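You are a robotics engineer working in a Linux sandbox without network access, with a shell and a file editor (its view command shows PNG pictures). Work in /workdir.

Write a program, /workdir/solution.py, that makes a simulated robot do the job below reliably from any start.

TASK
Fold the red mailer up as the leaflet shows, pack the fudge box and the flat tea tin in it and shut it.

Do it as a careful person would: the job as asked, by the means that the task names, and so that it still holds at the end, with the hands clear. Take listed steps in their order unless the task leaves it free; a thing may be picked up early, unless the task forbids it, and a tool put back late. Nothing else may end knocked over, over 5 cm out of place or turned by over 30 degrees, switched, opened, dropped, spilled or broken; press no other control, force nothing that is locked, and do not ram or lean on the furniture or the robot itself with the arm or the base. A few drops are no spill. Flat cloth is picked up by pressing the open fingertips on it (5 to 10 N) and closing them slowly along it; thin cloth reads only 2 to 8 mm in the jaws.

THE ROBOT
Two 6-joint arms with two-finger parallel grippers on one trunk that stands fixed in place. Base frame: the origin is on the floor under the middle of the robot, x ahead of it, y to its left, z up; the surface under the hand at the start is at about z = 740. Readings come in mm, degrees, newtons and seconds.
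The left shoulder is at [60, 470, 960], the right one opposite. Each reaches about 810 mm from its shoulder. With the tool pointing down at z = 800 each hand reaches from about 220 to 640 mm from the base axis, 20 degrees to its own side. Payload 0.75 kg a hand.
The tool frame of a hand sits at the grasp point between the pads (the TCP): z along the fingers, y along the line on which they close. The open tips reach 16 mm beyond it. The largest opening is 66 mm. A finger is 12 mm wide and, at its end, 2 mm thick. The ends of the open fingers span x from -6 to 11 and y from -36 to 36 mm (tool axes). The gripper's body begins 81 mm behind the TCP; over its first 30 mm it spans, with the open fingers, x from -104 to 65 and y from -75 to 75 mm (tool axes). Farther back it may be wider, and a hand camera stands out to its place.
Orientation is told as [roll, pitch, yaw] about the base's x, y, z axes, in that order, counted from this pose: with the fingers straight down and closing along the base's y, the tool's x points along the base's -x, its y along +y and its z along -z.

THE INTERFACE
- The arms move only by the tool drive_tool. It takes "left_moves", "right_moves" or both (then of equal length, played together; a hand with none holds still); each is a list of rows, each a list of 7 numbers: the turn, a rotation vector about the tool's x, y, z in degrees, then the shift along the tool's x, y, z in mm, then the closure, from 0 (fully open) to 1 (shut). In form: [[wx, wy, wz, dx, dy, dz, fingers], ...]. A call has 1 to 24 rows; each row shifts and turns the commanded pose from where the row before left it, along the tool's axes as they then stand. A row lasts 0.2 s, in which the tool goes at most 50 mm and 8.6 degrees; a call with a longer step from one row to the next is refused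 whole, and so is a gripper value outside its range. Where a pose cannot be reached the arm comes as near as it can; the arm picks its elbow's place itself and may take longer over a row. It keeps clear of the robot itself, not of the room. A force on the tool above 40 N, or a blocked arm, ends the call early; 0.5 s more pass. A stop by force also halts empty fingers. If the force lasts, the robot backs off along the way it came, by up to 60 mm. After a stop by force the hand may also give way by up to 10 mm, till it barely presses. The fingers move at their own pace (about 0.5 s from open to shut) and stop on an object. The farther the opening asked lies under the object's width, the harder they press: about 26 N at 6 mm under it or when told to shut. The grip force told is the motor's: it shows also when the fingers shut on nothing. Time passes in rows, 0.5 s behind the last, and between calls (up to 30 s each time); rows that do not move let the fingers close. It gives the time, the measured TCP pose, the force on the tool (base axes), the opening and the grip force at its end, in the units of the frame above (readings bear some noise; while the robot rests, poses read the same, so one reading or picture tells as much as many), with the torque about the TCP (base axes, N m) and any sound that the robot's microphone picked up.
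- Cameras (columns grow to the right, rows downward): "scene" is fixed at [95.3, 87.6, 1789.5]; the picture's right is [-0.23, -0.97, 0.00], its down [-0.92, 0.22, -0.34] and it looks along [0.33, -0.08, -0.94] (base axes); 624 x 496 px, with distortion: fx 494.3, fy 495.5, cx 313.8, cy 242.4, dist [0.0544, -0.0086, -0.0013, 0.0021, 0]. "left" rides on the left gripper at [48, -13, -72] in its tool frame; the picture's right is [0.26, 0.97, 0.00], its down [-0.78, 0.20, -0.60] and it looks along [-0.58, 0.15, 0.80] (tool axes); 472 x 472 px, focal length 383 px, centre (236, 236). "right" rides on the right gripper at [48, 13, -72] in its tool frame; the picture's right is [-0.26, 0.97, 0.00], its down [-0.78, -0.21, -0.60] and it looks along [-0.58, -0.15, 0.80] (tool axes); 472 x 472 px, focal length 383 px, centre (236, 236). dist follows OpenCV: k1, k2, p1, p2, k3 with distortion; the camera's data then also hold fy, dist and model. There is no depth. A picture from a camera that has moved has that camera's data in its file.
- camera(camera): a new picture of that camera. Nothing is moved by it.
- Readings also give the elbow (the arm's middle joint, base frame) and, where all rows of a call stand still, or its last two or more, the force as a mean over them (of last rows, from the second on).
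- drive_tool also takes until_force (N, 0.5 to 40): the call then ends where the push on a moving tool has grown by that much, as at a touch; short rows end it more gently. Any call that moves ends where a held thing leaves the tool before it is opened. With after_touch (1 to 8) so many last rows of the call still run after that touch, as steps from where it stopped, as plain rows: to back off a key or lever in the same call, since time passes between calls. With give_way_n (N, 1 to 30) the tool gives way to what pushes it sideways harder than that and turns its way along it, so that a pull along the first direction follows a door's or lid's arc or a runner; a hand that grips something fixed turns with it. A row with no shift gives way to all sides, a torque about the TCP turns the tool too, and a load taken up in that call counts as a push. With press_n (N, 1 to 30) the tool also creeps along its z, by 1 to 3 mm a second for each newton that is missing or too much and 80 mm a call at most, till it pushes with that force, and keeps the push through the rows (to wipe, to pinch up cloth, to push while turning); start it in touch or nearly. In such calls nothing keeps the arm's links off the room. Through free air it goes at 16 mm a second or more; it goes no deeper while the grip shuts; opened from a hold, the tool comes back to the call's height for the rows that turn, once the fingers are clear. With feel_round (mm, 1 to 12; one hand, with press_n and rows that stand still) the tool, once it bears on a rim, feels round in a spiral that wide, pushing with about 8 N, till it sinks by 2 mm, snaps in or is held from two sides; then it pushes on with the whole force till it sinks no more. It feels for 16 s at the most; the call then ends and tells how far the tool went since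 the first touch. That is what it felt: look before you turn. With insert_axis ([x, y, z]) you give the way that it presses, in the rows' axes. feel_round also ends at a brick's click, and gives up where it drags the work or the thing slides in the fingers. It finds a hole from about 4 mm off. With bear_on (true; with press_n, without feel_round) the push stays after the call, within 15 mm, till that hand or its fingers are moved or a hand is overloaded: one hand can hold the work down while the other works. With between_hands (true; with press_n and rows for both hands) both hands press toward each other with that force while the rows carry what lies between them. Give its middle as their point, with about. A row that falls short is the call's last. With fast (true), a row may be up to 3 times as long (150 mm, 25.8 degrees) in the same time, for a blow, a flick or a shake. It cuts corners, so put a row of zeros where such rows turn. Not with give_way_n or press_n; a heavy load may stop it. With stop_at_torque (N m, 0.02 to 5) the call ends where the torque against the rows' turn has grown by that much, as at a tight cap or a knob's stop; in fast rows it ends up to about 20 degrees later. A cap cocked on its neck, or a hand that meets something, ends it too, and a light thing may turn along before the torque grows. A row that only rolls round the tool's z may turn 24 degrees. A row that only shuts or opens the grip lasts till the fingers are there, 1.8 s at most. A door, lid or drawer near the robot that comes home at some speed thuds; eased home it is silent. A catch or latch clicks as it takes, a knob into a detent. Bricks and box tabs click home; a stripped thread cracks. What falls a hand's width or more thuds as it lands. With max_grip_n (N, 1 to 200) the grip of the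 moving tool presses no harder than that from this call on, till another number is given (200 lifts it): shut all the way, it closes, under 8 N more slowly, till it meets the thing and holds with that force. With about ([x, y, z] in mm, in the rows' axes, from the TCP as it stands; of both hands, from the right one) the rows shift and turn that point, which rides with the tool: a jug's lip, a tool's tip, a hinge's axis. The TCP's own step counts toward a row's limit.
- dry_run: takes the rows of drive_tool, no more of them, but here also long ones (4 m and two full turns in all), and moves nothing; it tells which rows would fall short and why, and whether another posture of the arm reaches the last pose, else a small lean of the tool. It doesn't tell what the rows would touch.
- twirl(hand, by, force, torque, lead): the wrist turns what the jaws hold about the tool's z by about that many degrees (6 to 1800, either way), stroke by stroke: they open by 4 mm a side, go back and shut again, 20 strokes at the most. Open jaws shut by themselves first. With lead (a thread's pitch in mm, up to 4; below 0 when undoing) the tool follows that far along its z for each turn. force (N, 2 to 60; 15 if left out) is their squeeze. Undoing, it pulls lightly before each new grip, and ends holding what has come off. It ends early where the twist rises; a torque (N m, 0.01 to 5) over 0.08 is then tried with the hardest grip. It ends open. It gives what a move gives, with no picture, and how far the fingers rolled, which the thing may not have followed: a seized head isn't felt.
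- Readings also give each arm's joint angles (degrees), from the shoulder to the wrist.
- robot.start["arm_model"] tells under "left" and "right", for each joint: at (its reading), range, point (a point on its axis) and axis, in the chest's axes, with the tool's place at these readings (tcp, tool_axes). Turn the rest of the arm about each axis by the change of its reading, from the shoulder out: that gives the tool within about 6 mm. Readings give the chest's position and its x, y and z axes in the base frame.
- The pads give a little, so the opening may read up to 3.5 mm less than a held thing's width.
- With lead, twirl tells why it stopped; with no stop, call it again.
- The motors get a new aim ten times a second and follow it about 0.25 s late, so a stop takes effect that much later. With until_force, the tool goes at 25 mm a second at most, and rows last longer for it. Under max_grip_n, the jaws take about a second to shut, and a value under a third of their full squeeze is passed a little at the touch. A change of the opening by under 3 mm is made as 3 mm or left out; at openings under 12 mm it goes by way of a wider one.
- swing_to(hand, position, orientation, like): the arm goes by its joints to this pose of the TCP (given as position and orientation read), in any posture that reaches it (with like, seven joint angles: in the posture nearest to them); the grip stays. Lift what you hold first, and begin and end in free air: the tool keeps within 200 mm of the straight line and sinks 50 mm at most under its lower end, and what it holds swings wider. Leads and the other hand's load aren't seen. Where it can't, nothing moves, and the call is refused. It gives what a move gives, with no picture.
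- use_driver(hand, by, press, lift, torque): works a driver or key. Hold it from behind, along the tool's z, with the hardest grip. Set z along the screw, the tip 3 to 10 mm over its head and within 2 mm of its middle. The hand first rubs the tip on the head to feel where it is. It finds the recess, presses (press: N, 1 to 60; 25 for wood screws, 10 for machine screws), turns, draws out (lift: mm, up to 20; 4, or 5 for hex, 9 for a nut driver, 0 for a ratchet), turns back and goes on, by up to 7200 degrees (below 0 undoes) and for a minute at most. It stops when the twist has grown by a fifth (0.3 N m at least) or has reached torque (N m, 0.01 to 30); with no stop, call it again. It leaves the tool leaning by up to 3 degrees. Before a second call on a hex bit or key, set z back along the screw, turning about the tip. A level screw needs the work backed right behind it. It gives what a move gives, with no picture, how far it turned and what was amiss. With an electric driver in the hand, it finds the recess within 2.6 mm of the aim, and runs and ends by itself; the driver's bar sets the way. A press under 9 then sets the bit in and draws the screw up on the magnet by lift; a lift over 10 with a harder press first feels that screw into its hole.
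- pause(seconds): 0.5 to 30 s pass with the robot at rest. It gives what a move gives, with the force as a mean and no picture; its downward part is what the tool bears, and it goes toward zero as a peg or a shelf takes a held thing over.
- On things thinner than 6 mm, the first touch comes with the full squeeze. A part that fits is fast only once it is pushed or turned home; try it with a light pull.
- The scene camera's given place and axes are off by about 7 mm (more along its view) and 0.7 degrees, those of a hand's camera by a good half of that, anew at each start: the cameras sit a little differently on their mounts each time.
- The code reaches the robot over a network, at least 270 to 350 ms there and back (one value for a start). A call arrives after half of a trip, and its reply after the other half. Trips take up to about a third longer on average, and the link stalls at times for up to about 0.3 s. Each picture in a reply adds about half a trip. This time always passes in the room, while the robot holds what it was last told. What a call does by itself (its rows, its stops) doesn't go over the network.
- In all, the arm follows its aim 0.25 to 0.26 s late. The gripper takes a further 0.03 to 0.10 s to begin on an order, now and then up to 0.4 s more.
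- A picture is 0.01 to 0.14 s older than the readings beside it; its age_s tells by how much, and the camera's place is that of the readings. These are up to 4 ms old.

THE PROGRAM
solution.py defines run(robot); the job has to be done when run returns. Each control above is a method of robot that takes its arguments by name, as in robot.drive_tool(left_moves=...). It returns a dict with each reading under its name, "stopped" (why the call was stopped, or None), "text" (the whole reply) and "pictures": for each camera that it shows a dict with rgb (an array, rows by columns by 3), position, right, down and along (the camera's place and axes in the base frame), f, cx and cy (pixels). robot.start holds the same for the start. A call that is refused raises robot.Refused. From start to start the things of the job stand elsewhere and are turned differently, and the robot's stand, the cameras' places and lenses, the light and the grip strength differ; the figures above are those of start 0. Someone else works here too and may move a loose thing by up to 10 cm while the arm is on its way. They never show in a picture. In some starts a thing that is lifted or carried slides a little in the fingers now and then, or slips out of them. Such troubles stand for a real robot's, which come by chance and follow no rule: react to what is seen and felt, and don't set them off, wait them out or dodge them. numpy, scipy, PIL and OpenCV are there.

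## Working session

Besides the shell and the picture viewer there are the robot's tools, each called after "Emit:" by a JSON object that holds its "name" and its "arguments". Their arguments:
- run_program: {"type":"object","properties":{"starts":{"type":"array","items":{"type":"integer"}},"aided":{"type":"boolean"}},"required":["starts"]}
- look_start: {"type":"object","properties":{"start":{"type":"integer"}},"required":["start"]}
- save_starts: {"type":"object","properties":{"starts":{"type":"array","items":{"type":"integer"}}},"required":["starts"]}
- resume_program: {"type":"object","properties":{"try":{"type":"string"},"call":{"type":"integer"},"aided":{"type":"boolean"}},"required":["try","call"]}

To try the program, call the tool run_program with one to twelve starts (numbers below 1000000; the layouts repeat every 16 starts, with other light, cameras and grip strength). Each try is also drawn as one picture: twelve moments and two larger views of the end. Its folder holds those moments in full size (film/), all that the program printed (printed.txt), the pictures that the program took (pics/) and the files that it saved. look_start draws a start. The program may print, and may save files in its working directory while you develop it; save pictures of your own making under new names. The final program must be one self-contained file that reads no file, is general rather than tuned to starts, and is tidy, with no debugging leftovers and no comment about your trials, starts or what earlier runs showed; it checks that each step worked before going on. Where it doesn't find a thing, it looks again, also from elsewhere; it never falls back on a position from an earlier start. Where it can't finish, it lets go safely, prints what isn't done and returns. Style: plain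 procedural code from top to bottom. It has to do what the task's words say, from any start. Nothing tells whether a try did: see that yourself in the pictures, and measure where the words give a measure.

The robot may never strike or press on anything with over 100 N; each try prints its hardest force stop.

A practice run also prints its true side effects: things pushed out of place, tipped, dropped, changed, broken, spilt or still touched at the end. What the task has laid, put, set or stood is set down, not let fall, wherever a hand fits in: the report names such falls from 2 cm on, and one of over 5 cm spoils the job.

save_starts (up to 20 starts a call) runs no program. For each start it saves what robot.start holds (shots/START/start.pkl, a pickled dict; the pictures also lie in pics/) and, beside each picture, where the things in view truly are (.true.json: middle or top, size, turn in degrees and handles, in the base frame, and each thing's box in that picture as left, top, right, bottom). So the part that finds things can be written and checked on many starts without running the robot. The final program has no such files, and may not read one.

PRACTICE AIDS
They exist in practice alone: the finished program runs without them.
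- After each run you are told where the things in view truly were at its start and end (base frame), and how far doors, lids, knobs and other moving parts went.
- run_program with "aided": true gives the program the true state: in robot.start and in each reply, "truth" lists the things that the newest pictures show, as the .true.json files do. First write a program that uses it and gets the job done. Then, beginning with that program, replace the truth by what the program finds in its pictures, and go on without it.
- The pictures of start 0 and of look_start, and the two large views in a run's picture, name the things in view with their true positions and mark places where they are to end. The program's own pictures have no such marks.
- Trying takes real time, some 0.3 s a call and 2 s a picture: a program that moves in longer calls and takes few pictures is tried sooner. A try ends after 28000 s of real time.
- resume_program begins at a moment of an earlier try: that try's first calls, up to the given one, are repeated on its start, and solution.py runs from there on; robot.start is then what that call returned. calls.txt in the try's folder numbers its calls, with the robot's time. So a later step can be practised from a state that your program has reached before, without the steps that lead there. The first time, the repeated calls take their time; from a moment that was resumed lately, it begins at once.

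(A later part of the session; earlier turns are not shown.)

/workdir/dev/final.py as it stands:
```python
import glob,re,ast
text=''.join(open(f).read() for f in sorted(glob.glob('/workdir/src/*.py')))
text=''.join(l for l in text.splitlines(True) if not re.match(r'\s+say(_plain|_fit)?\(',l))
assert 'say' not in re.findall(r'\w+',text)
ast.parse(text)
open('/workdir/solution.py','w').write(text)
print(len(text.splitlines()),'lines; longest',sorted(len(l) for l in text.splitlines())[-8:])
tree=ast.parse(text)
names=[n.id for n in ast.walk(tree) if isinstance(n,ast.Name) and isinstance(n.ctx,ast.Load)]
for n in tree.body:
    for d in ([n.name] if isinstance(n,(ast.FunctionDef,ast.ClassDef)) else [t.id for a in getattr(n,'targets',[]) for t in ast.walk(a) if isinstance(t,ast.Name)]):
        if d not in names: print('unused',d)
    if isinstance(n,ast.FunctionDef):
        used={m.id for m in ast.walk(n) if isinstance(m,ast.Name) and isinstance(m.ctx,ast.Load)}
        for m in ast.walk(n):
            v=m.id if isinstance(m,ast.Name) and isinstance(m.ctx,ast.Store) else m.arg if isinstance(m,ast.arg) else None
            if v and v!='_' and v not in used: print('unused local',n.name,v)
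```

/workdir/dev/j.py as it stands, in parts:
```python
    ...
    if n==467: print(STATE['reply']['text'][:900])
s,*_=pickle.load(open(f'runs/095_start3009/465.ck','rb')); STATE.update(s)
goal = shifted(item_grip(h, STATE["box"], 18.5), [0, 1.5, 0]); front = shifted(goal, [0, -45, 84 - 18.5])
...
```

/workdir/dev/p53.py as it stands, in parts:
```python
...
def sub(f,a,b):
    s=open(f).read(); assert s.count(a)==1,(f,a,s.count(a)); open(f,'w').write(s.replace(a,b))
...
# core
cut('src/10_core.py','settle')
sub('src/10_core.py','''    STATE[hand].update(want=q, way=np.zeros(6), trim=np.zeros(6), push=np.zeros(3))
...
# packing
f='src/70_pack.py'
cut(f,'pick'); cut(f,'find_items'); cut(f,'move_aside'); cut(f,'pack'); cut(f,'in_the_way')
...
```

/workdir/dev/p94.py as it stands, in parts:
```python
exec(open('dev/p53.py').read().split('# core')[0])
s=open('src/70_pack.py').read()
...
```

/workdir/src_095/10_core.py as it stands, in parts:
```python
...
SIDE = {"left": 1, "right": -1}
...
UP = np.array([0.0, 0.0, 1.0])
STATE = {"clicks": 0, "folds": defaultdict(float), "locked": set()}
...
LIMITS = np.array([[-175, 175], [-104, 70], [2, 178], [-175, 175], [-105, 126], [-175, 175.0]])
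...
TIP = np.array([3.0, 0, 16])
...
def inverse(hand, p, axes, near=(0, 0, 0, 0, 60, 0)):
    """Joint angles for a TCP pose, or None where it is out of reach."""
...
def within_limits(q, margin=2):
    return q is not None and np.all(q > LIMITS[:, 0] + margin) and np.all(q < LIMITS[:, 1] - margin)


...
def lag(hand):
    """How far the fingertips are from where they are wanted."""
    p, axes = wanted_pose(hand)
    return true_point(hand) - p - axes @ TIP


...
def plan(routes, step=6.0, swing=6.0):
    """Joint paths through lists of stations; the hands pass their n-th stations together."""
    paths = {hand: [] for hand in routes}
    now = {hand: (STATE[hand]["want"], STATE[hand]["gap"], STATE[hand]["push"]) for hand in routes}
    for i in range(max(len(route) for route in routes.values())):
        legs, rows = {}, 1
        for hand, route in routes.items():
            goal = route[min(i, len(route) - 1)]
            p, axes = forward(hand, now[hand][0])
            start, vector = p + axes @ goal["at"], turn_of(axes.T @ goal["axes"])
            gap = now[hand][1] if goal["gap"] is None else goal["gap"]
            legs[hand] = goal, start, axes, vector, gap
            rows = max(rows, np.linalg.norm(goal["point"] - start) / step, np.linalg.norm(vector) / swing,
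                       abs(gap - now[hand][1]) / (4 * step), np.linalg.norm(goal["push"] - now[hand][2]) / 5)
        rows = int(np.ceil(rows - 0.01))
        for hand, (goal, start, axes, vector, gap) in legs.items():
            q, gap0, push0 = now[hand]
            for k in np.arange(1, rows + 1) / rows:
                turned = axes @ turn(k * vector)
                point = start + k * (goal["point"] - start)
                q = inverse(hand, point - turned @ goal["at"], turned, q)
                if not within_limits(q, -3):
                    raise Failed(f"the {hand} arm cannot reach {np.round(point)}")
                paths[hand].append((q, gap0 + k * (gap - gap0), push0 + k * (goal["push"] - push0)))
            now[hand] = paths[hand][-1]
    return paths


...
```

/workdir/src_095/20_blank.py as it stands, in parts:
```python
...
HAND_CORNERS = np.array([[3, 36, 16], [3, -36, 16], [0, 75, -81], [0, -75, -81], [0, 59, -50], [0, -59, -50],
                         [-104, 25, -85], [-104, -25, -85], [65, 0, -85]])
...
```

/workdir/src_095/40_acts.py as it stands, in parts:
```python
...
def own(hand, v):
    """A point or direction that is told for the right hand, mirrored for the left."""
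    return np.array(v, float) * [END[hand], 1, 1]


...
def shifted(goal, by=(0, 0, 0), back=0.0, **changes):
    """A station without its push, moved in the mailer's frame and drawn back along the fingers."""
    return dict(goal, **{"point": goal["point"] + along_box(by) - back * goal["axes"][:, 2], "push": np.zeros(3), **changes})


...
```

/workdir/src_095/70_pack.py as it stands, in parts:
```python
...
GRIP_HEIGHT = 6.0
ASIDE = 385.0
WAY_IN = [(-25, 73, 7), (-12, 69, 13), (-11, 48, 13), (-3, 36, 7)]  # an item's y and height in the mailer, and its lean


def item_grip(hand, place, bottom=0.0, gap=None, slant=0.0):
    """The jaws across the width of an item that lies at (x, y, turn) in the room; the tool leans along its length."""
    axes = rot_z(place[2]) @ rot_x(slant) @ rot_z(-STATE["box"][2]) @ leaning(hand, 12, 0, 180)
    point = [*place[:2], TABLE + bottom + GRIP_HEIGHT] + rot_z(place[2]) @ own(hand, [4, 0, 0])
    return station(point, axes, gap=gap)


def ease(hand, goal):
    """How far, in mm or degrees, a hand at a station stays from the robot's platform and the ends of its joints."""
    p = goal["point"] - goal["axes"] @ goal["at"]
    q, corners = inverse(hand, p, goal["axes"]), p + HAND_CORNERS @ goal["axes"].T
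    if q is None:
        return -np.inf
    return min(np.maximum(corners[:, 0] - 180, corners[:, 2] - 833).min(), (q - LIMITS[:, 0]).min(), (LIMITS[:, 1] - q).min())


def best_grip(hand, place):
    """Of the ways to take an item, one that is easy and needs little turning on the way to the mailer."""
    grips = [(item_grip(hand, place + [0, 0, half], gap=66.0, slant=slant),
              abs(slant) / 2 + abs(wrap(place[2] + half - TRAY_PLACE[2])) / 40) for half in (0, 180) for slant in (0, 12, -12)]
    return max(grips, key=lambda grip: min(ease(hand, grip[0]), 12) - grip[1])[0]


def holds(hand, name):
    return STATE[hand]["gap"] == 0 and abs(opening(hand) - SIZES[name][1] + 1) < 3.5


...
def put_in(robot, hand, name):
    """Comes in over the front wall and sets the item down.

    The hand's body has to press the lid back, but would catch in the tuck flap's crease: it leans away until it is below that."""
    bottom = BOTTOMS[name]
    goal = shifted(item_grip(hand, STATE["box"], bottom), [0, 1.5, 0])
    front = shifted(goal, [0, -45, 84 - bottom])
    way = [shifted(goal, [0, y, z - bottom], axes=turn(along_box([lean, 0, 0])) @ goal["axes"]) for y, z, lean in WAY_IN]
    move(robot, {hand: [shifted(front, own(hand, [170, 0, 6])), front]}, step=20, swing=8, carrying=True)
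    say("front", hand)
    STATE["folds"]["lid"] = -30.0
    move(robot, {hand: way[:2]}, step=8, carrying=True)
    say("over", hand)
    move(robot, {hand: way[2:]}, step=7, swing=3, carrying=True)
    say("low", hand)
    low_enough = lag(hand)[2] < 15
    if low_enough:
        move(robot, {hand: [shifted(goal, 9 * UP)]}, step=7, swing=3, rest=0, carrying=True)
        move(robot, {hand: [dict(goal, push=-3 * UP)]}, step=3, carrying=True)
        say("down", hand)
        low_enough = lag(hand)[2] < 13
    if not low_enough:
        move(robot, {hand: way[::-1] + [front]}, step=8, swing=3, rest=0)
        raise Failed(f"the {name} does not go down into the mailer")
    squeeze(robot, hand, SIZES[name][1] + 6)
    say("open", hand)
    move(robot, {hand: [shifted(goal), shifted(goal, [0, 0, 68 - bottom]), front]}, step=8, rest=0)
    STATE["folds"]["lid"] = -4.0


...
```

```bash
cd /workdir && cat > dev/p95.py <<'EOF'
exec(open('dev/p53.py').read().split('# core')[0])
sub('src/10_core.py','''                q = inverse(hand, point - turned @ goal["at"], turned, q)
                if not within_limits(q, -3):
''','''                before, q = q, inverse(hand, point - turned @ goal["at"], turned, q)
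                if not within_limits(q, -3) or np.abs(q - before).max() > 180:
''')
s=open('src/70_pack.py').read()
a=s.index('def ease'); b=s.index('def holds(')
s=s[:a]+'''def ease(hand, goal):
    """How far a grip stays from the robot's platform and the joints' ends, less a share of the wrist's way to the mailer."""
    p = goal["point"] - goal["axes"] @ goal["at"]
    q, corners = inverse(hand, p, goal["axes"]), p + HAND_CORNERS @ goal["axes"].T
    if q is None:
        return -np.inf
    room = min(np.maximum(corners[:, 0] - 180, corners[:, 2] - 833).min(), (q - LIMITS[:, 0]).min(), (LIMITS[:, 1] - q).min())
    way = abs(q[5] - WRIST_OVER_TRAY)
    return min(room, 12) - way / 40 - 8 * (way > 190)


def best_grip(hand, place):
    """Of the ways to take an item, the easiest."""
    grips = [(item_grip(hand, place + [0, 0, half], gap=66.0, slant=slant), slant) for half in (0, 180) for slant in (0, 12, -12)]
    return max(grips, key=lambda grip: ease(hand, grip[0]) - abs(grip[1]) / 2)[0]


'''+s[b:]
s=s.replace('''ASIDE = 385.0
''','''ASIDE = 385.0
WRIST_OVER_TRAY = 120.0  # the last joint's angle as an item comes near the mailer
''')
s=s.replace('low_enough = lag(hand)[2] < 15','low_enough = np.linalg.norm(lag(hand)) < 18')
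open('src/70_pack.py','w').write(s)
EOF
python3 dev/p95.py && cat > dev/g.py <<'EOF'
import glob,re,pickle,sys
def load(d):
    g={}; exec(''.join(open(f).read() for f in sorted(glob.glob(d+'/*.py'))),g); return g
import numpy as np
s,*_=pickle.load(open(f'runs/095_start3009/465.ck','rb'))
res={}
for d in ('src_095','src'):
    g=load(d); globals().update(g); STATE.update(s); STATE['box']=np.array([380.,0,-90]); bad={}; n=0
    for h in ('right','left'):
      for x in (225,260,300,340,400,460,520):
        for y in (330,385,440,490):
          for yaw in range(0,180,6):
            place=np.array([x,SIDE[h]*y,yaw],float); n+=1
            grip=best_grip(h,place); res[d,h,x,y,yaw]=grip['axes']
            st=shifted(dict(grip, point=grip["point"] + 55 * grip["axes"][:, 0]), 120 * UP)
            q=inverse(h,st['point']-st['axes']@TIP,st['axes'])
            if not within_limits(q): bad.setdefault('look',[]).append((h[0],x,y,yaw)); continue
            STATE[h]=dict(STATE[h],want=q,gap=66.,push=np.zeros(3))
            goal = shifted(item_grip(h, STATE["box"], 1.5), [0, 1.5, 0]); front = shifted(goal, [0, -45, 84 - 1.5])
            try:
                P=plan({h:[shifted(grip,70*UP),grip,shifted(grip,90*UP),shifted(front, own(h, [170, 0, 6])), front]},20,8)[h]
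                Q=np.array([p[0] for p in P])
                if np.abs(np.diff(Q,axis=0)).max()>180: bad.setdefault('wrap',[]).append((h[0],x,y,yaw))
                elif np.abs(Q[-1]-[56,37,78,8,56,142]).max()>15: bad.setdefault('flipped',[]).append((h[0],x,y,yaw))
                elif np.abs(np.diff(Q,axis=0)).max()>45: bad.setdefault('jerk',[]).append((h[0],x,y,yaw))
            except Failed as e: bad.setdefault('plan',[]).append((h[0],x,y,yaw))
    print(d,n,{k:len(v) for k,v in bad.items()})
    for k,v in bad.items():
        by={}
        for h,x,y,yaw in v:
            if h=='r': by.setdefault((x,y),[]).append(yaw)
        print('  ',k,' '.join(f'{a}:{len(b)}' for a,b in by.items()).replace(', ',','))
print('changed',sum(np.abs(res[k]-res[('src',)+k[1:]]).max()>1e-6 for k in res if k[0]=='src_095'))
EOF
python3 dev/g.py
```

```text
src_095 1680 {'plan': 13, 'wrap': 9}
   plan (340,330):1 (400,330):2
   wrap (340,330):2 (340,385):1 (460,330):1
src 1680 {}
changed 24
```

```bash
cd /workdir && python3 dev/final.py && cp solution.py final_096.py && rm -rf src_096 && cp -r src src_096 && python3 -c "import solution" && grep -nE "open\(|pickle|truth|import |DEV|trial|earlier|practice" solution.py; grep -nE "#" solution.py | grep -v "# -----" | cut -c1-150; grep -n "print(" solution.py | cut -c1-150
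```

```text
1923 lines; longest [130, 130, 131, 132, 132, 133, 133, 135]
unused run
1:import re
2:from collections import defaultdict
4:import cv2
5:import numpy as np
6:from scipy.ndimage import gaussian_filter, map_coordinates
7:from scipy.optimize import minimize
8:from scipy.spatial.transform import Rotation
10:# Lengths are in mm, angles in degrees, forces in N.
93:FRICTION = np.array([0.16, 1.15, 0.45, 0.14, 0.17, 0.22])  # degrees that a moving joint trails its aim
94:STIFFNESS = np.array([2.5, 3.2, 3.2, 1.4, 2.2, 0.4])  # N m per degree
97:WATCHING = np.r_[ALOFT, 14, 72, -82]  # the hand's camera sees the mailer from the side
98:SCANNING = np.array([22.0, -21, 91, -23, 109, -82])  # it looks down on its own side of the table
515:# The mailer's own frame has its origin under the middle of the base, x along
516:# the base's long side and y towards the lid.
714:END = {"left": -1, "right": 1}  # the end of the base, along its x, that each hand works on
1193:# For wall angles of 0, 30, 60, 90, 120, 140 and 160: the ear's angle, and the fingers' slant within the ear's plane.
1253:# Rows of an ear's angle and the tool's lean at it.
1369:# The way of the inner fingertip over a side wall. Columns: its distance from the mailer's middle and its height, the
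1370:# tool's lean outward and to the front, the push inward and downward, and the opening. Bearing close to the crease, the
1371:# fingertip draws the narrow wall top along, which would else leave the whole fold to the inner wall's crease.
1376:# A wall that has been rolled in and has sprung out again is stood up by the outer finger.
1379:# One that stands, with its tab not quite home, is taken from above.
1402:        if row in (6, 7) and np.linalg.norm(force_on(hand)) > 17:  # the fingertip has wedged in the crease
1454:BOTTOMS = {"fudge box": CARD, "flat tea tin": CARD + 17}  # how high each lies in the mailer
1546:WRIST_OVER_TRAY = 120.0  # the last joint's angle as an item comes near the mailer
1547:WAY_IN = [(-25, 73, 7), (-12, 69, 13), (-11, 48, 13), (-3, 36, 7)]  # an item's y and height in the mailer, and its lean
1746:# Rows of a wing's angle, the tool's lean at it and the opening.
1793:# Rows of the lid's angle, the tuck flap's angle and the tool's lean to the front.
1064:        print("Easing off was stopped; lifting from there.")
1149:            print("The flat mailer has stuck on its way.")
1887:        print(f"Not yet done: {what}" + (f", since {trouble}." if trouble else "."))
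1915:        print("The mailer is folded, packed and shut.")
1917:        print(f"Giving up: {failure}. Not done: " + "; ".join(step[0] for step in to_do) + ".")
1923:                print(f"The {hand} hand could not draw back: {failure}.")
```

Emit:
{"name": "run_program", "arguments": {"starts": [4012,4013,4014,4015,4016,4017,4018,4019,4020,4021,4022,4023]}}

```text
start 4012: the program ran to its end; ended at 1602 s after 599 calls; force stops 0; side effects: none; picture: runs/096_start4012/film.png
truly, at the start (base frame, mm): red mailer middle [372.0, -49.0, 741.0], turned -102.0 degrees; fudge box middle [351.0, 414.0, 748.0], turned 106.0 degrees; red mailer inside top [376.0, -50.0, 743.0], turned -102.0 degrees; flat tea tin middle [360.0, -397.0, 748.0], turned 118.0 degrees; red mailer left front ear middle [318.0, 72.0, 741.0], turned to -0.0 degrees (shut 90.0, open 0.0); red mailer right outer wall middle [348.0, -164.0, 741.0], turned to -0.0 degrees (shut 90.0, open 0.0); red mailer right wall top middle [341.0, -196.0, 741.0], turned to -0.0 degrees (shut 90.0, open 0.0); red mailer left wall top middle [404.0, 97.0, 741.0], turned to -0.0 degrees (shut 90.0, open 0.0); red mailer left outer wall middle [397.0, 66.0, 741.0], turned to -0.0 degrees (shut 90.0, open 0.0); red mailer left inner wall middle [411.0, 128.0, 741.0], turned to -0.0 degrees (shut 90.0, open 0.0); red mailer right front ear middle [272.0, -138.0, 741.0], turned to -0.0 degrees (shut 90.0, open 0.0); red mailer right inner wall middle [334.0, -226.0, 741.0], turned to -0.0 degrees (shut 90.0, open 0.0); red mailer right back ear middle [427.0, -171.0, 741.0], turned to 0.0 degrees (shut 90.0, open 0.0); red mailer front wall middle [294.0, -32.0, 741.0], turned to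 0.0 degrees (shut 90.0, open 0.0); red mailer left back ear middle [472.0, 39.0, 741.0], turned to 0.0 degrees (shut 90.0, open 0.0); red mailer back wall middle [451.0, -66.0, 741.0], turned to -0.0 degrees (shut 90.0, open 0.0)
truly, at the end (base frame, mm): red mailer left wall top middle [383.0, 89.0, 799.0], turned to 93.3 degrees (shut 90.0, open 0.0); red mailer right wall top middle [393.0, -81.0, 799.0], turned to 92.8 degrees (shut 90.0, open 0.0); red mailer left outer wall middle [383.0, 92.0, 771.0], turned to 89.5 degrees (shut 90.0, open 0.0); red mailer right outer wall middle [393.0, -85.0, 771.0], turned to 89.5 degrees (shut 90.0, open 0.0); red mailer left lid wing middle [385.0, 81.0, 776.0], turned to 88.9 degrees (shut 90.0, open 0.0); red mailer left inner wall middle [383.0, 85.0, 771.0], turned to 86.0 degrees (shut 90.0, open 0.0); red mailer right lid wing middle [393.0, -74.0, 776.0], turned to 88.9 degrees (shut 90.0, open 0.0); red mailer right inner wall middle [392.0, -78.0, 771.0], turned to 86.5 degrees (shut 90.0, open 0.0); red mailer lid middle [388.0, 4.0, 797.0], turned to 91.3 degrees (shut 90.0, open 0.0); red mailer front wall middle [336.0, 1.0, 770.0], turned to 89.2 degrees (shut 90.0, open 0.0); red mailer tuck flap middle [339.0, 1.0, 769.0], turned to 88.2 degrees (shut 90.0, open 0.0); red mailer back wall middle [439.0, 6.0, 771.0], turned to 91.2 degrees (shut 90.0, open 0.0)
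truly, parts that move: red mailer left front ear turns from 90 (shut) to 0 (open) degrees: -0 at the start, -25 to 166 on the way, 89.4 at the end; red mailer right outer wall turns from 90 (shut) to 0 (open) degrees: -0 at the start, -0.1 to 91 on the way, 89.5 at the end; red mailer right wall top turns from 90 (shut) to 0 (open) degrees: -0 at the start, -0 to 95.2 on the way, 92.8 at the end; red mailer left wall top turns from 90 (shut) to 0 (open) degrees: -0 at the start, -1.1 to 98.8 on the way, 93.3 at the end; red mailer left outer wall turns from 90 (shut) to 0 (open) degrees: -0 at the start, -2.5 to 90.5 on the way, 89.5 at the end; red mailer left inner wall turns from 90 (shut) to 0 (open) degrees: -0 at the start, -0 to 108.6 on the way, 86 at the end; red mailer right front ear turns from 90 (shut) to 0 (open) degrees: -0 at the start, -24.8 to 167.1 on the way, 89.4 at the end; red mailer right inner wall turns from 90 (shut) to 0 (open) degrees: -0 at the start, -0.1 to 109.8 on the way, 86.5 at the end
The mailer is folded, packed and shut.

start 4013: the program ran to its end; ended at 1527 s after 537 calls; force stops 0; side effects: none; picture: runs/096_start4013/film.png
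truly, at the start (base frame, mm): red mailer middle [330.0, -1.0, 741.0], turned -79.0 degrees; fudge box middle [269.0, 352.0, 748.0], turned 148.0 degrees; red mailer inside top [334.0, 0.0, 743.0], turned -79.0 degrees; flat tea tin middle [351.0, -321.0, 748.0], turned 112.0 degrees; red mailer right wall top middle [360.0, -148.0, 741.0], turned to -0.0 degrees (shut 90.0, open 0.0); red mailer right inner wall middle [366.0, -179.0, 741.0], turned to -0.0 degrees (shut 90.0, open 0.0); red mailer right outer wall middle [353.0, -116.0, 741.0], turned to -0.0 degrees (shut 90.0, open 0.0); red mailer right back ear middle [429.0, -91.0, 741.0], turned to 0.0 degrees (shut 90.0, open 0.0); red mailer right front ear middle [274.0, -122.0, 741.0], turned to -0.0 degrees (shut 90.0, open 0.0); red mailer right lid wing middle [506.0, -66.0, 741.0], turned to 0.0 degrees (shut 90.0, open 0.0); red mailer left back ear middle [387.0, 120.0, 741.0], turned to 0.0 degrees (shut 90.0, open 0.0); red mailer left inner wall middle [295.0, 177.0, 741.0], turned to -0.0 degrees (shut 90.0, open 0.0); red mailer left wall top middle [301.0, 146.0, 741.0], turned to -0.0 degrees (shut 90.0, open 0.0); red mailer back wall middle [410.0, 15.0, 741.0], turned to -0.0 degrees (shut 90.0, open 0.0); red mailer left outer wall middle [308.0, 114.0, 741.0], turned to -0.0 degrees (shut 90.0, open 0.0); red mailer left lid wing middle [468.0, 126.0, 741.0], turned to 0.0 degrees (shut 90.0, open 0.0)
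truly, at the end (base frame, mm): red mailer right wall top middle [391.0, -89.0, 799.0], turned to 93.4 degrees (shut 90.0, open 0.0); red mailer left wall top middle [388.0, 81.0, 799.0], turned to 93.4 degrees (shut 90.0, open 0.0); red mailer right outer wall middle [391.0, -93.0, 771.0], turned to 89.5 degrees (shut 90.0, open 0.0); red mailer left outer wall middle [388.0, 84.0, 771.0], turned to 89.5 degrees (shut 90.0, open 0.0); red mailer right lid wing middle [392.0, -82.0, 776.0], turned to 88.9 degrees (shut 90.0, open 0.0); red mailer left lid wing middle [389.0, 73.0, 776.0], turned to 88.9 degrees (shut 90.0, open 0.0); red mailer right inner wall middle [391.0, -86.0, 771.0], turned to 85.9 degrees (shut 90.0, open 0.0); red mailer left inner wall middle [388.0, 77.0, 771.0], turned to 85.9 degrees (shut 90.0, open 0.0); red mailer lid middle [390.0, -4.0, 797.0], turned to 91.3 degrees (shut 90.0, open 0.0); red mailer front wall middle [338.0, -5.0, 770.0], turned to 89.2 degrees (shut 90.0, open 0.0); red mailer back wall middle [440.0, -3.0, 771.0], turned to 91.2 degrees (shut 90.0, open 0.0)
truly, parts that move: red mailer right wall top turns from 90 (shut) to 0 (open) degrees: -0 at the start, -1.2 to 95.3 on the way, 93.4 at the end; red mailer right inner wall turns from 90 (shut) to 0 (open) degrees: -0 at the start, -0 to 110 on the way, 85.9 at the end; red mailer right outer wall turns from 90 (shut) to 0 (open) degrees: -0 at the start, -0.1 to 90.9 on the way, 89.5 at the end; red mailer right back ear turns from 90 (shut) to 0 (open) degrees: 0 at the start, -32.5 to 160.8 on the way, 89.4 at the end; red mailer right front ear turns from 90 (shut) to 0 (open) degrees: -0 at the start, -26 to 167.9 on the way, 89.4 at the end; red mailer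 right lid wing turns from 90 (shut) to 0 (open) degrees: 0 at the start, 0 to 161.9 on the way, 88.9 at the end; red mailer left back ear turns from 90 (shut) to 0 (open) degrees: 0 at the start, -23.8 to 163.3 on the way, 89.4 at the end; red mailer left inner wall turns from 90 (shut) to 0 (open) degrees: -0 at the start, -0 to 109.5 on the way, 85.9 at the end
The mailer is folded, packed and shut.

start 4014: the program ran to its end; ended at 1634 s after 584 calls; force stops 0; side effects: none; picture: runs/096_start4014/film.png
truly, at the start (base frame, mm): red mailer middle [375.0, 67.0, 741.0], turned -101.0 degrees; fudge box middle [428.0, 331.0, 748.0], turned 9.0 degrees; red mailer inside top [379.0, 67.0, 743.0], turned -101.0 degrees; flat tea tin middle [418.0, -258.0, 748.0], turned -52.0 degrees; red mailer left inner wall middle [408.0, 246.0, 741.0], turned to -0.0 degrees (shut 90.0, open 0.0); red mailer left wall top middle [403.0, 215.0, 741.0], turned to -0.0 degrees (shut 90.0, open 0.0); red mailer left outer wall middle [397.0, 183.0, 741.0], turned to -0.0 degrees (shut 90.0, open 0.0); red mailer left front ear middle [317.0, 188.0, 741.0], turned to -0.0 degrees (shut 90.0, open 0.0); red mailer right inner wall middle [341.0, -111.0, 741.0], turned to -0.0 degrees (shut 90.0, open 0.0); red mailer right wall top middle [347.0, -80.0, 741.0], turned to -0.0 degrees (shut 90.0, open 0.0); red mailer right outer wall middle [353.0, -48.0, 741.0], turned to -0.0 degrees (shut 90.0, open 0.0); red mailer left back ear middle [472.0, 158.0, 741.0], turned to 0.0 degrees (shut 90.0, open 0.0); red mailer right front ear middle [277.0, -24.0, 741.0], turned to -0.0 degrees (shut 90.0, open 0.0); red mailer right back ear middle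 [433.0, -53.0, 741.0], turned to 0.0 degrees (shut 90.0, open 0.0); red mailer front wall middle [296.0, 82.0, 741.0], turned to 0.0 degrees (shut 90.0, open 0.0); red mailer left lid wing middle [550.0, 134.0, 741.0], turned to 0.0 degrees (shut 90.0, open 0.0)
truly, at the end (base frame, mm): red mailer left wall top middle [384.0, 85.0, 799.0], turned to 93.7 degrees (shut 90.0, open 0.0); red mailer right wall top middle [383.0, -86.0, 799.0], turned to 93.7 degrees (shut 90.0, open 0.0); red mailer left outer wall middle [384.0, 88.0, 771.0], turned to 89.5 degrees (shut 90.0, open 0.0); red mailer right outer wall middle [383.0, -89.0, 771.0], turned to 89.5 degrees (shut 90.0, open 0.0); red mailer left lid wing middle [385.0, 77.0, 776.0], turned to 88.9 degrees (shut 90.0, open 0.0); red mailer left inner wall middle [384.0, 81.0, 771.0], turned to 85.6 degrees (shut 90.0, open 0.0); red mailer right lid wing middle [384.0, -78.0, 776.0], turned to 88.9 degrees (shut 90.0, open 0.0); red mailer right inner wall middle [383.0, -82.0, 771.0], turned to 85.6 degrees (shut 90.0, open 0.0); red mailer lid middle [384.0, 0.0, 797.0], turned to 91.3 degrees (shut 90.0, open 0.0); red mailer front wall middle [331.0, 0.0, 770.0], turned to 89.2 degrees (shut 90.0, open 0.0); red mailer tuck flap middle [334.0, 0.0, 769.0], turned to 88.2 degrees (shut 90.0, open 0.0); red mailer back wall middle [434.0, -1.0, 771.0], turned to 91.2 degrees (shut 90.0, open 0.0)
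truly, parts that move: red mailer left inner wall turns from 90 (shut) to 0 (open) degrees: -0 at the start, -0 to 110.2 on the way, 85.6 at the end; red mailer left wall top turns from 90 (shut) to 0 (open) degrees: -0 at the start, -3.8 to 98.2 on the way, 93.7 at the end; red mailer left outer wall turns from 90 (shut) to 0 (open) degrees: -0 at the start, -3.9 to 90.5 on the way, 89.5 at the end; red mailer left front ear turns from 90 (shut) to 0 (open) degrees: -0 at the start, -26.9 to 165.3 on the way, 89.4 at the end; red mailer right inner wall turns from 90 (shut) to 0 (open) degrees: -0 at the start, -0 to 109.6 on the way, 85.6 at the end; red mailer right wall top turns from 90 (shut) to 0 (open) degrees: -0 at the start, -3.4 to 94.5 on the way, 93.7 at the end; red mailer right outer wall turns from 90 (shut) to 0 (open) degrees: -0 at the start, -0.1 to 91 on the way, 89.5 at the end; red mailer left back ear turns from 90 (shut) to 0 (open) degrees: 0 at the start, -23.8 to 162.7 on the way, 89.4 at the end
The mailer is folded, packed and shut.

start 4015: the program ran to its end; ended at 1643 s after 609 calls; force stops 0; side effects: none; picture: runs/096_start4015/film.png
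truly, at the start (base frame, mm): red mailer middle [369.0, -40.0, 741.0], turned -163.0 degrees; fudge box middle [386.0, 332.0, 748.0], turned -158.0 degrees; red mailer inside top [370.0, -44.0, 743.0], turned -163.0 degrees; flat tea tin middle [349.0, -436.0, 748.0], turned -16.0 degrees; red mailer front wall middle [345.0, 37.0, 741.0], turned to 0.0 degrees (shut 90.0, open 0.0); red mailer left front ear middle [448.0, 67.0, 741.0], turned to -0.0 degrees (shut 90.0, open 0.0); red mailer right front ear middle [243.0, 4.0, 741.0], turned to -0.0 degrees (shut 90.0, open 0.0); red mailer left outer wall middle [481.0, -5.0, 741.0], turned to -0.0 degrees (shut 90.0, open 0.0); red mailer right outer wall middle [256.0, -74.0, 741.0], turned to -0.0 degrees (shut 90.0, open 0.0); red mailer left wall top middle [512.0, 4.0, 741.0], turned to -0.0 degrees (shut 90.0, open 0.0); red mailer right wall top middle [225.0, -84.0, 741.0], turned to -0.0 degrees (shut 90.0, open 0.0); red mailer left inner wall middle [542.0, 13.0, 741.0], turned to -0.0 degrees (shut 90.0, open 0.0); red mailer back wall middle [392.0, -117.0, 741.0], turned to -0.0 degrees (shut 90.0, open 0.0); red mailer left back ear middle [495.0, -84.0, 741.0], turned to 0.0 degrees (shut 90.0, open 0.0); red mailer right inner wall middle [195.0, -93.0, 741.0], turned to 0.0 degrees (shut 90.0, open 0.0); red mailer right lid wing middle [322.0, -221.0, 741.0], turned to 0.0 degrees (shut 90.0, open 0.0)
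truly, at the end (base frame, mm): red mailer right wall top middle [385.0, -90.0, 799.0], turned to 93.4 degrees (shut 90.0, open 0.0); red mailer left wall top middle [387.0, 81.0, 799.0], turned to 92.6 degrees (shut 90.0, open 0.0); red mailer right outer wall middle [385.0, -93.0, 771.0], turned to 89.5 degrees (shut 90.0, open 0.0); red mailer right lid wing middle [386.0, -82.0, 776.0], turned to 88.9 degrees (shut 90.0, open 0.0); red mailer right inner wall middle [385.0, -86.0, 771.0], turned to 85.9 degrees (shut 90.0, open 0.0); red mailer left outer wall middle [387.0, 84.0, 771.0], turned to 89.5 degrees (shut 90.0, open 0.0); red mailer left lid wing middle [388.0, 73.0, 776.0], turned to 89.6 degrees (shut 90.0, open 0.0); red mailer left inner wall middle [387.0, 77.0, 771.0], turned to 86.7 degrees (shut 90.0, open 0.0); red mailer lid middle [387.0, -4.0, 797.0], turned to 91.4 degrees (shut 90.0, open 0.0); red mailer front wall middle [334.0, -4.0, 770.0], turned to 89.2 degrees (shut 90.0, open 0.0); red mailer tuck flap middle [337.0, -4.0, 769.0], turned to 88.1 degrees (shut 90.0, open 0.0); red mailer back wall middle [437.0, -5.0, 771.0], turned to 91.2 degrees (shut 90.0, open 0.0)
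truly, parts that move: red mailer front wall turns from 90 (shut) to 0 (open) degrees: 0 at the start, -0.1 to 145.7 on the way, 89.2 at the end; red mailer left front ear turns from 90 (shut) to 0 (open) degrees: -0 at the start, -25.2 to 168 on the way, 89.4 at the end; red mailer right front ear turns from 90 (shut) to 0 (open) degrees: -0 at the start, -25.1 to 166 on the way, 89.4 at the end; red mailer left outer wall turns from 90 (shut) to 0 (open) degrees: -0 at the start, -2.7 to 90.5 on the way, 89.5 at the end; red mailer right outer wall turns from 90 (shut) to 0 (open) degrees: -0 at the start, -0.1 to 91.1 on the way, 89.5 at the end; red mailer left wall top turns from 90 (shut) to 0 (open) degrees: -0 at the start, -3.7 to 98.5 on the way, 92.6 at the end; red mailer right wall top turns from 90 (shut) to 0 (open) degrees: -0 at the start, -3.5 to 95.2 on the way, 93.4 at the end; red mailer left inner wall turns from 90 (shut) to 0 (open) degrees: -0 at the start, -0 to 109.8 on the way, 86.7 at the end
The mailer is folded, packed and shut.

start 4016: the program ran to its end; ended at 1882 s after 707 calls; force stops 1, the hardest at 40 N; side effects: none; picture: runs/096_start4016/film.png
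truly, at the start (base frame, mm): red mailer middle [405.0, -6.0, 741.0], turned 131.0 degrees; fudge box middle [398.0, 407.0, 748.0], turned -116.0 degrees; red mailer inside top [402.0, -9.0, 743.0], turned 131.0 degrees; flat tea tin middle [391.0, -290.0, 748.0], turned 57.0 degrees; red mailer right front ear middle [395.0, 127.0, 741.0], turned to -0.0 degrees (shut 90.0, open 0.0); red mailer lid middle [285.0, -110.0, 741.0], turned to -0.0 degrees (shut 90.0, open 0.0); red mailer back wall middle [344.0, -59.0, 741.0], turned to -0.0 degrees (shut 90.0, open 0.0); red mailer left lid wing middle [348.0, -185.0, 741.0], turned to 0.0 degrees (shut 90.0, open 0.0); red mailer right wall top middle [307.0, 107.0, 741.0], turned to -0.0 degrees (shut 90.0, open 0.0); red mailer right inner wall middle [287.0, 131.0, 741.0], turned to -0.0 degrees (shut 90.0, open 0.0); red mailer right outer wall middle [328.0, 83.0, 741.0], turned to -0.0 degrees (shut 90.0, open 0.0); red mailer left back ear middle [416.0, -139.0, 741.0], turned to 0.0 degrees (shut 90.0, open 0.0); red mailer tuck flap middle [228.0, -159.0, 741.0], turned to -0.0 degrees (shut 90.0, open 0.0); red mailer right lid wing middle [220.0, -36.0, 741.0], turned to 0.0 degrees (shut 90.0, open 0.0); red mailer front wall middle [466.0, 46.0, 741.0], turned to 0.0 degrees (shut 90.0, open 0.0); red mailer right back ear middle [275.0, 24.0, 741.0], turned to 0.0 degrees (shut 90.0, open 0.0)
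truly, at the end (base frame, mm): red mailer left wall top middle [381.0, 82.0, 799.0], turned to 93.2 degrees (shut 90.0, open 0.0); red mailer right wall top middle [382.0, -88.0, 799.0], turned to 93.4 degrees (shut 90.0, open 0.0); red mailer left outer wall middle [381.0, 86.0, 771.0], turned to 89.5 degrees (shut 90.0, open 0.0); red mailer left lid wing middle [382.0, 75.0, 776.0], turned to 88.9 degrees (shut 90.0, open 0.0); red mailer left inner wall middle [381.0, 79.0, 771.0], turned to 86.1 degrees (shut 90.0, open 0.0); red mailer right outer wall middle [382.0, -91.0, 771.0], turned to 89.5 degrees (shut 90.0, open 0.0); red mailer right lid wing middle [383.0, -80.0, 776.0], turned to 88.9 degrees (shut 90.0, open 0.0); red mailer right inner wall middle [382.0, -84.0, 771.0], turned to 85.9 degrees (shut 90.0, open 0.0); red mailer lid middle [382.0, -3.0, 797.0], turned to 91.3 degrees (shut 90.0, open 0.0); red mailer front wall middle [330.0, -3.0, 770.0], turned to 89.2 degrees (shut 90.0, open 0.0); red mailer tuck flap middle [333.0, -3.0, 769.0], turned to 88.2 degrees (shut 90.0, open 0.0); red mailer back wall middle [433.0, -3.0, 771.0], turned to 91.2 degrees (shut 90.0, open 0.0)
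truly, parts that move: red mailer right front ear turns from 90 (shut) to 0 (open) degrees: -0 at the start, -26.1 to 165.7 on the way, 89.4 at the end; red mailer lid turns from 90 (shut) to 0 (open) degrees: -0 at the start, -23.5 to 91.4 on the way, 91.3 at the end; red mailer back wall turns from 90 (shut) to 0 (open) degrees: -0 at the start, -0.1 to 145.2 on the way, 91.2 at the end; red mailer left lid wing turns from 90 (shut) to 0 (open) degrees: 0 at the start, -0.3 to 163 on the way, 88.9 at the end; red mailer right wall top turns from 90 (shut) to 0 (open) degrees: -0 at the start, -0 to 95.2 on the way, 93.4 at the end; red mailer right inner wall turns from 90 (shut) to 0 (open) degrees: -0 at the start, -0 to 110.1 on the way, 85.9 at the end; red mailer right outer wall turns from 90 (shut) to 0 (open) degrees: -0 at the start, -0.1 to 90.8 on the way, 89.5 at the end; red mailer left back ear turns from 90 (shut) to 0 (open) degrees: 0 at the start, -24 to 162.2 on the way, 89.4 at the end
The flat mailer has stuck on its way.
Not yet done: packing the fudge box, since the fudge box is no longer where it was.
The mailer is folded, packed and shut.

start 4017: the program ran to its end; ended at 1660 s after 597 calls; force stops 0; side effects: none; picture: runs/096_start4017/film.png
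truly, at the start (base frame, mm): red mailer middle [337.0, 51.0, 741.0], turned -102.0 degrees; fudge box middle [276.0, 298.0, 748.0], turned -10.0 degrees; red mailer inside top [341.0, 50.0, 743.0], turned -102.0 degrees; flat tea tin middle [333.0, -232.0, 748.0], turned 34.0 degrees; red mailer right outer wall middle [312.0, -64.0, 741.0], turned to -0.0 degrees (shut 90.0, open 0.0); red mailer right wall top middle [305.0, -95.0, 741.0], turned to -0.0 degrees (shut 90.0, open 0.0); red mailer right back ear middle [391.0, -70.0, 741.0], turned to 0.0 degrees (shut 90.0, open 0.0); red mailer right inner wall middle [299.0, -126.0, 741.0], turned to -0.0 degrees (shut 90.0, open 0.0); red mailer left wall top middle [368.0, 198.0, 741.0], turned to -0.0 degrees (shut 90.0, open 0.0); red mailer right front ear middle [237.0, -37.0, 741.0], turned to -0.0 degrees (shut 90.0, open 0.0); red mailer left inner wall middle [375.0, 229.0, 741.0], turned to -0.0 degrees (shut 90.0, open 0.0); red mailer left outer wall middle [361.0, 166.0, 741.0], turned to -0.0 degrees (shut 90.0, open 0.0); red mailer back wall middle [416.0, 34.0, 741.0], turned to -0.0 degrees (shut 90.0, open 0.0); red mailer right lid wing middle [472.0, -78.0, 741.0], turned to 0.0 degrees (shut 90.0, open 0.0); red mailer left front ear middle [282.0, 173.0, 741.0], turned to -0.0 degrees (shut 90.0, open 0.0); red mailer left back ear middle [437.0, 140.0, 741.0], turned to 0.0 degrees (shut 90.0, open 0.0)
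truly, at the end (base frame, mm): red mailer left wall top middle [371.0, 87.0, 799.0], turned to 93.1 degrees (shut 90.0, open 0.0); red mailer right wall top middle [376.0, -83.0, 799.0], turned to 92.7 degrees (shut 90.0, open 0.0); red mailer left outer wall middle [371.0, 90.0, 771.0], turned to 89.5 degrees (shut 90.0, open 0.0); red mailer left lid wing middle [372.0, 79.0, 776.0], turned to 88.9 degrees (shut 90.0, open 0.0); red mailer left inner wall middle [371.0, 83.0, 771.0], turned to 86.1 degrees (shut 90.0, open 0.0); red mailer right outer wall middle [376.0, -87.0, 771.0], turned to 89.5 degrees (shut 90.0, open 0.0); red mailer right lid wing middle [376.0, -76.0, 776.0], turned to 88.9 degrees (shut 90.0, open 0.0); red mailer right inner wall middle [376.0, -80.0, 771.0], turned to 86.6 degrees (shut 90.0, open 0.0); red mailer lid middle [374.0, 2.0, 797.0], turned to 91.3 degrees (shut 90.0, open 0.0); red mailer back wall middle [424.0, 3.0, 771.0], turned to 91.2 degrees (shut 90.0, open 0.0); red mailer front wall middle [322.0, 0.0, 770.0], turned to 89.2 degrees (shut 90.0, open 0.0)
truly, parts that move: red mailer right outer wall turns from 90 (shut) to 0 (open) degrees: -0 at the start, -0.1 to 90.9 on the way, 89.5 at the end; red mailer right wall top turns from 90 (shut) to 0 (open) degrees: -0 at the start, -4 to 94.9 on the way, 92.7 at the end; red mailer right back ear turns from 90 (shut) to 0 (open) degrees: 0 at the start, -31.8 to 163.7 on the way, 89.4 at the end; red mailer right inner wall turns from 90 (shut) to 0 (open) degrees: -0 at the start, -0 to 110.1 on the way, 86.6 at the end; red mailer left wall top turns from 90 (shut) to 0 (open) degrees: -0 at the start, -0.4 to 99.4 on the way, 93.1 at the end; red mailer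 right front ear turns from 90 (shut) to 0 (open) degrees: -0 at the start, -26 to 164.5 on the way, 89.4 at the end; red mailer left inner wall turns from 90 (shut) to 0 (open) degrees: -0 at the start, -0 to 109.1 on the way, 86.1 at the end; red mailer left outer wall turns from 90 (shut) to 0 (open) degrees: -0 at the start, -3.8 to 90.5 on the way, 89.5 at the end
The mailer is folded, packed and shut.

start 4018: the program ran to its end; ended at 1841 s after 668 calls; force stops 1, the hardest at 40 N; side effects: none; picture: runs/096_start4018/film.png
truly, at the start (base frame, mm): red mailer middle [398.0, -40.0, 741.0], turned -17.0 degrees; fudge box middle [325.0, 394.0, 748.0], turned 12.0 degrees; red mailer inside top [399.0, -36.0, 743.0], turned -17.0 degrees; flat tea tin middle [418.0, -250.0, 748.0], turned 36.0 degrees; red mailer left back ear middle [318.0, 66.0, 741.0], turned to 0.0 degrees (shut 90.0, open 0.0); red mailer left lid wing middle [350.0, 141.0, 741.0], turned to 0.0 degrees (shut 90.0, open 0.0); red mailer left wall top middle [254.0, 3.0, 741.0], turned to -0.0 degrees (shut 90.0, open 0.0); red mailer left inner wall middle [224.0, 12.0, 741.0], turned to -0.0 degrees (shut 90.0, open 0.0); red mailer left outer wall middle [285.0, -6.0, 741.0], turned to -0.0 degrees (shut 90.0, open 0.0); red mailer left front ear middle [272.0, -85.0, 741.0], turned to -0.0 degrees (shut 90.0, open 0.0); red mailer front wall middle [375.0, -117.0, 741.0], turned to 0.0 degrees (shut 90.0, open 0.0); red mailer back wall middle [421.0, 37.0, 741.0], turned to -0.0 degrees (shut 90.0, open 0.0); red mailer lid middle [444.0, 112.0, 741.0], turned to -0.0 degrees (shut 90.0, open 0.0); red mailer tuck flap middle [466.0, 184.0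, 741.0], turned to -0.0 degrees (shut 90.0, open 0.0); red mailer right front ear middle [478.0, -147.0, 741.0], turned to -0.0 degrees (shut 90.0, open 0.0); red mailer right lid wing middle [538.0, 84.0, 741.0], turned to 0.0 degrees (shut 90.0, open 0.0)
truly, at the end (base frame, mm): red mailer right wall top middle [385.0, -90.0, 799.0], turned to 93.3 degrees (shut 90.0, open 0.0); red mailer left wall top middle [385.0, 80.0, 799.0], turned to 93.4 degrees (shut 90.0, open 0.0); red mailer right outer wall middle [385.0, -93.0, 771.0], turned to 89.5 degrees (shut 90.0, open 0.0); red mailer left outer wall middle [385.0, 84.0, 771.0], turned to 89.5 degrees (shut 90.0, open 0.0); red mailer right lid wing middle [386.0, -82.0, 776.0], turned to 88.9 degrees (shut 90.0, open 0.0); red mailer right inner wall middle [385.0, -86.0, 771.0], turned to 86.0 degrees (shut 90.0, open 0.0); red mailer left lid wing middle [386.0, 73.0, 776.0], turned to 88.9 degrees (shut 90.0, open 0.0); red mailer left inner wall middle [385.0, 77.0, 771.0], turned to 85.9 degrees (shut 90.0, open 0.0); red mailer lid middle [385.0, -5.0, 797.0], turned to 91.3 degrees (shut 90.0, open 0.0); red mailer front wall middle [333.0, -5.0, 770.0], turned to 89.2 degrees (shut 90.0, open 0.0); red mailer tuck flap middle [336.0, -5.0, 769.0], turned to 88.2 degrees (shut 90.0, open 0.0); red mailer back wall middle [436.0, -5.0, 771.0], turned to 91.3 degrees (shut 90.0, open 0.0)
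truly, parts that move: red mailer left back ear turns from 90 (shut) to 0 (open) degrees: 0 at the start, -23.8 to 157.7 on the way, 89.4 at the end; red mailer left lid wing turns from 90 (shut) to 0 (open) degrees: 0 at the start, -1.3 to 162.2 on the way, 88.9 at the end; red mailer left wall top turns from 90 (shut) to 0 (open) degrees: -0 at the start, -3.6 to 98.2 on the way, 93.4 at the end; red mailer left inner wall turns from 90 (shut) to 0 (open) degrees: -0 at the start, -0 to 110.6 on the way, 85.9 at the end; red mailer left outer wall turns from 90 (shut) to 0 (open) degrees: -0 at the start, -3.6 to 90.5 on the way, 89.5 at the end; red mailer left front ear turns from 90 (shut) to 0 (open) degrees: -0 at the start, -26.1 to 167.2 on the way, 89.4 at the end; red mailer front wall turns from 90 (shut) to 0 (open) degrees: 0 at the start, 0 to 145.9 on the way, 89.2 at the end; red mailer back wall turns from 90 (shut) to 0 (open) degrees: -0 at the start, -0 to 145.1 on the way, 91.3 at the end
The flat mailer has stuck on its way.
Not yet done: packing the fudge box, since the fudge box is no longer where it was.
The mailer is folded, packed and shut.

start 4019: the program ran to its end; ended at 1775 s after 651 calls; force stops 0; side effects: none; picture: runs/096_start4019/film.png
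truly, at the start (base frame, mm): red mailer middle [381.0, 89.0, 741.0], turned -154.0 degrees; fudge box middle [421.0, 300.0, 748.0], turned -4.0 degrees; red mailer inside top [383.0, 85.0, 743.0], turned -154.0 degrees; flat tea tin middle [393.0, -224.0, 748.0], turned 11.0 degrees; red mailer right lid wing middle [364.0, -98.0, 741.0], turned to 0.0 degrees (shut 90.0, open 0.0); red mailer right back ear middle [320.0, -30.0, 741.0], turned to 0.0 degrees (shut 90.0, open 0.0); red mailer lid middle [452.0, -54.0, 741.0], turned to -0.0 degrees (shut 90.0, open 0.0); red mailer back wall middle [417.0, 16.0, 741.0], turned to -0.0 degrees (shut 90.0, open 0.0); red mailer tuck flap middle [485.0, -122.0, 741.0], turned to -0.0 degrees (shut 90.0, open 0.0); red mailer right outer wall middle [276.0, 37.0, 741.0], turned to -0.0 degrees (shut 90.0, open 0.0); red mailer right wall top middle [247.0, 22.0, 741.0], turned to -0.0 degrees (shut 90.0, open 0.0); red mailer right inner wall middle [218.0, 8.0, 741.0], turned to -0.0 degrees (shut 90.0, open 0.0); red mailer front wall middle [346.0, 161.0, 741.0], turned to 0.0 degrees (shut 90.0, open 0.0); red mailer left front ear middle [442.0, 207.0, 741.0], turned to -0.0 degrees (shut 90.0, open 0.0); red mailer left lid wing middle [540.0, -11.0, 741.0], turned to 0.0 degrees (shut 90.0, open 0.0); red mailer right front ear middle [250.0, 112.0, 741.0], turned to -0.0 degrees (shut 90.0, open 0.0)
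truly, at the end (base frame, mm): red mailer left wall top middle [375.0, 87.0, 799.0], turned to 93.0 degrees (shut 90.0, open 0.0); red mailer right wall top middle [380.0, -84.0, 799.0], turned to 93.4 degrees (shut 90.0, open 0.0); red mailer left outer wall middle [375.0, 90.0, 771.0], turned to 89.5 degrees (shut 90.0, open 0.0); red mailer right outer wall middle [380.0, -87.0, 771.0], turned to 89.5 degrees (shut 90.0, open 0.0); red mailer left lid wing middle [376.0, 79.0, 776.0], turned to 88.9 degrees (shut 90.0, open 0.0); red mailer left inner wall middle [375.0, 83.0, 771.0], turned to 86.3 degrees (shut 90.0, open 0.0); red mailer right lid wing middle [381.0, -76.0, 776.0], turned to 89.1 degrees (shut 90.0, open 0.0); red mailer right inner wall middle [380.0, -80.0, 771.0], turned to 85.8 degrees (shut 90.0, open 0.0); red mailer lid middle [378.0, 2.0, 797.0], turned to 91.3 degrees (shut 90.0, open 0.0); red mailer front wall middle [326.0, 0.0, 770.0], turned to 89.2 degrees (shut 90.0, open 0.0); red mailer tuck flap middle [329.0, 0.0, 769.0], turned to 88.2 degrees (shut 90.0, open 0.0); red mailer back wall middle [428.0, 3.0, 771.0], turned to 91.3 degrees (shut 90.0, open 0.0)
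truly, parts that move: red mailer right lid wing turns from 90 (shut) to 0 (open) degrees: 0 at the start, -1.3 to 162.1 on the way, 89.1 at the end; red mailer right back ear turns from 90 (shut) to 0 (open) degrees: 0 at the start, -31.6 to 164.2 on the way, 89.4 at the end; red mailer lid turns from 90 (shut) to 0 (open) degrees: -0 at the start, -23.8 to 91.4 on the way, 91.3 at the end; red mailer back wall turns from 90 (shut) to 0 (open) degrees: -0 at the start, -0.1 to 145.1 on the way, 91.3 at the end; red mailer tuck flap turns from 90 (shut) to 0 (open) degrees: -0 at the start, -0 to 126.2 on the way, 88.2 at the end; red mailer right outer wall turns from 90 (shut) to 0 (open) degrees: -0 at the start, -0.1 to 90.9 on the way, 89.5 at the end; red mailer right wall top turns from 90 (shut) to 0 (open) degrees: -0 at the start, -0.4 to 95.3 on the way, 93.4 at the end; red mailer right inner wall turns from 90 (shut) to 0 (open) degrees: -0 at the start, -0 to 109.7 on the way, 85.8 at the end
Not yet done: packing the fudge box, since a move was stopped (stopped in row 7 (left hand): the held thing left the tool; the commanded pose is now the measured one).
The mailer is folded, packed and shut.

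start 4020: the program ran to its end; ended at 1655 s after 595 calls; force stops 0; side effects: none; picture: runs/096_start4020/film.png
truly, at the start (base frame, mm): red mailer middle [342.0, 28.0, 741.0], turned -88.0 degrees; fudge box middle [316.0, 317.0, 748.0], turned 43.0 degrees; red mailer inside top [346.0, 28.0, 743.0], turned -88.0 degrees; flat tea tin middle [387.0, -285.0, 748.0], turned -154.0 degrees; red mailer left wall top middle [337.0, 177.0, 741.0], turned to -0.0 degrees (shut 90.0, open 0.0); red mailer left inner wall middle [336.0, 209.0, 741.0], turned to -0.0 degrees (shut 90.0, open 0.0); red mailer left outer wall middle [338.0, 145.0, 741.0], turned to -0.0 degrees (shut 90.0, open 0.0); red mailer left back ear middle [417.0, 138.0, 741.0], turned to 0.0 degrees (shut 90.0, open 0.0); red mailer left front ear middle [259.0, 132.0, 741.0], turned to -0.0 degrees (shut 90.0, open 0.0); red mailer left lid wing middle [498.0, 131.0, 741.0], turned to 0.0 degrees (shut 90.0, open 0.0); red mailer back wall middle [423.0, 30.0, 741.0], turned to -0.0 degrees (shut 90.0, open 0.0); red mailer right wall top middle [347.0, -122.0, 741.0], turned to -0.0 degrees (shut 90.0, open 0.0); red mailer right outer wall middle [346.0, -90.0, 741.0], turned to -0.0 degrees (shut 90.0, open 0.0); red mailer right inner wall middle [349.0, -154.0, 741.0], turned to -0.0 degrees (shut 90.0, open 0.0); red mailer right front ear middle [267.0, -83.0, 741.0], turned to -0.0 degrees (shut 90.0, open 0.0); red mailer right back ear middle [425.0, -77.0, 741.0], turned to 0.0 degrees (shut 90.0, open 0.0)
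truly, at the end (base frame, mm): red mailer right wall top middle [385.0, -84.0, 799.0], turned to 93.2 degrees (shut 90.0, open 0.0); red mailer left wall top middle [384.0, 87.0, 799.0], turned to 93.1 degrees (shut 90.0, open 0.0); red mailer right outer wall middle [385.0, -87.0, 771.0], turned to 89.5 degrees (shut 90.0, open 0.0); red mailer left outer wall middle [384.0, 90.0, 771.0], turned to 89.5 degrees (shut 90.0, open 0.0); red mailer right lid wing middle [386.0, -76.0, 776.0], turned to 88.9 degrees (shut 90.0, open 0.0); red mailer right inner wall middle [385.0, -80.0, 771.0], turned to 86.1 degrees (shut 90.0, open 0.0); red mailer left lid wing middle [385.0, 79.0, 776.0], turned to 88.9 degrees (shut 90.0, open 0.0); red mailer left inner wall middle [384.0, 83.0, 771.0], turned to 86.2 degrees (shut 90.0, open 0.0); red mailer lid middle [385.0, 1.0, 797.0], turned to 91.4 degrees (shut 90.0, open 0.0); red mailer front wall middle [333.0, 1.0, 770.0], turned to 89.3 degrees (shut 90.0, open 0.0); red mailer back wall middle [436.0, 2.0, 771.0], turned to 91.2 degrees (shut 90.0, open 0.0); mailer leaflet middle [720.0, -60.0, 873.0], turned -87.0 degrees
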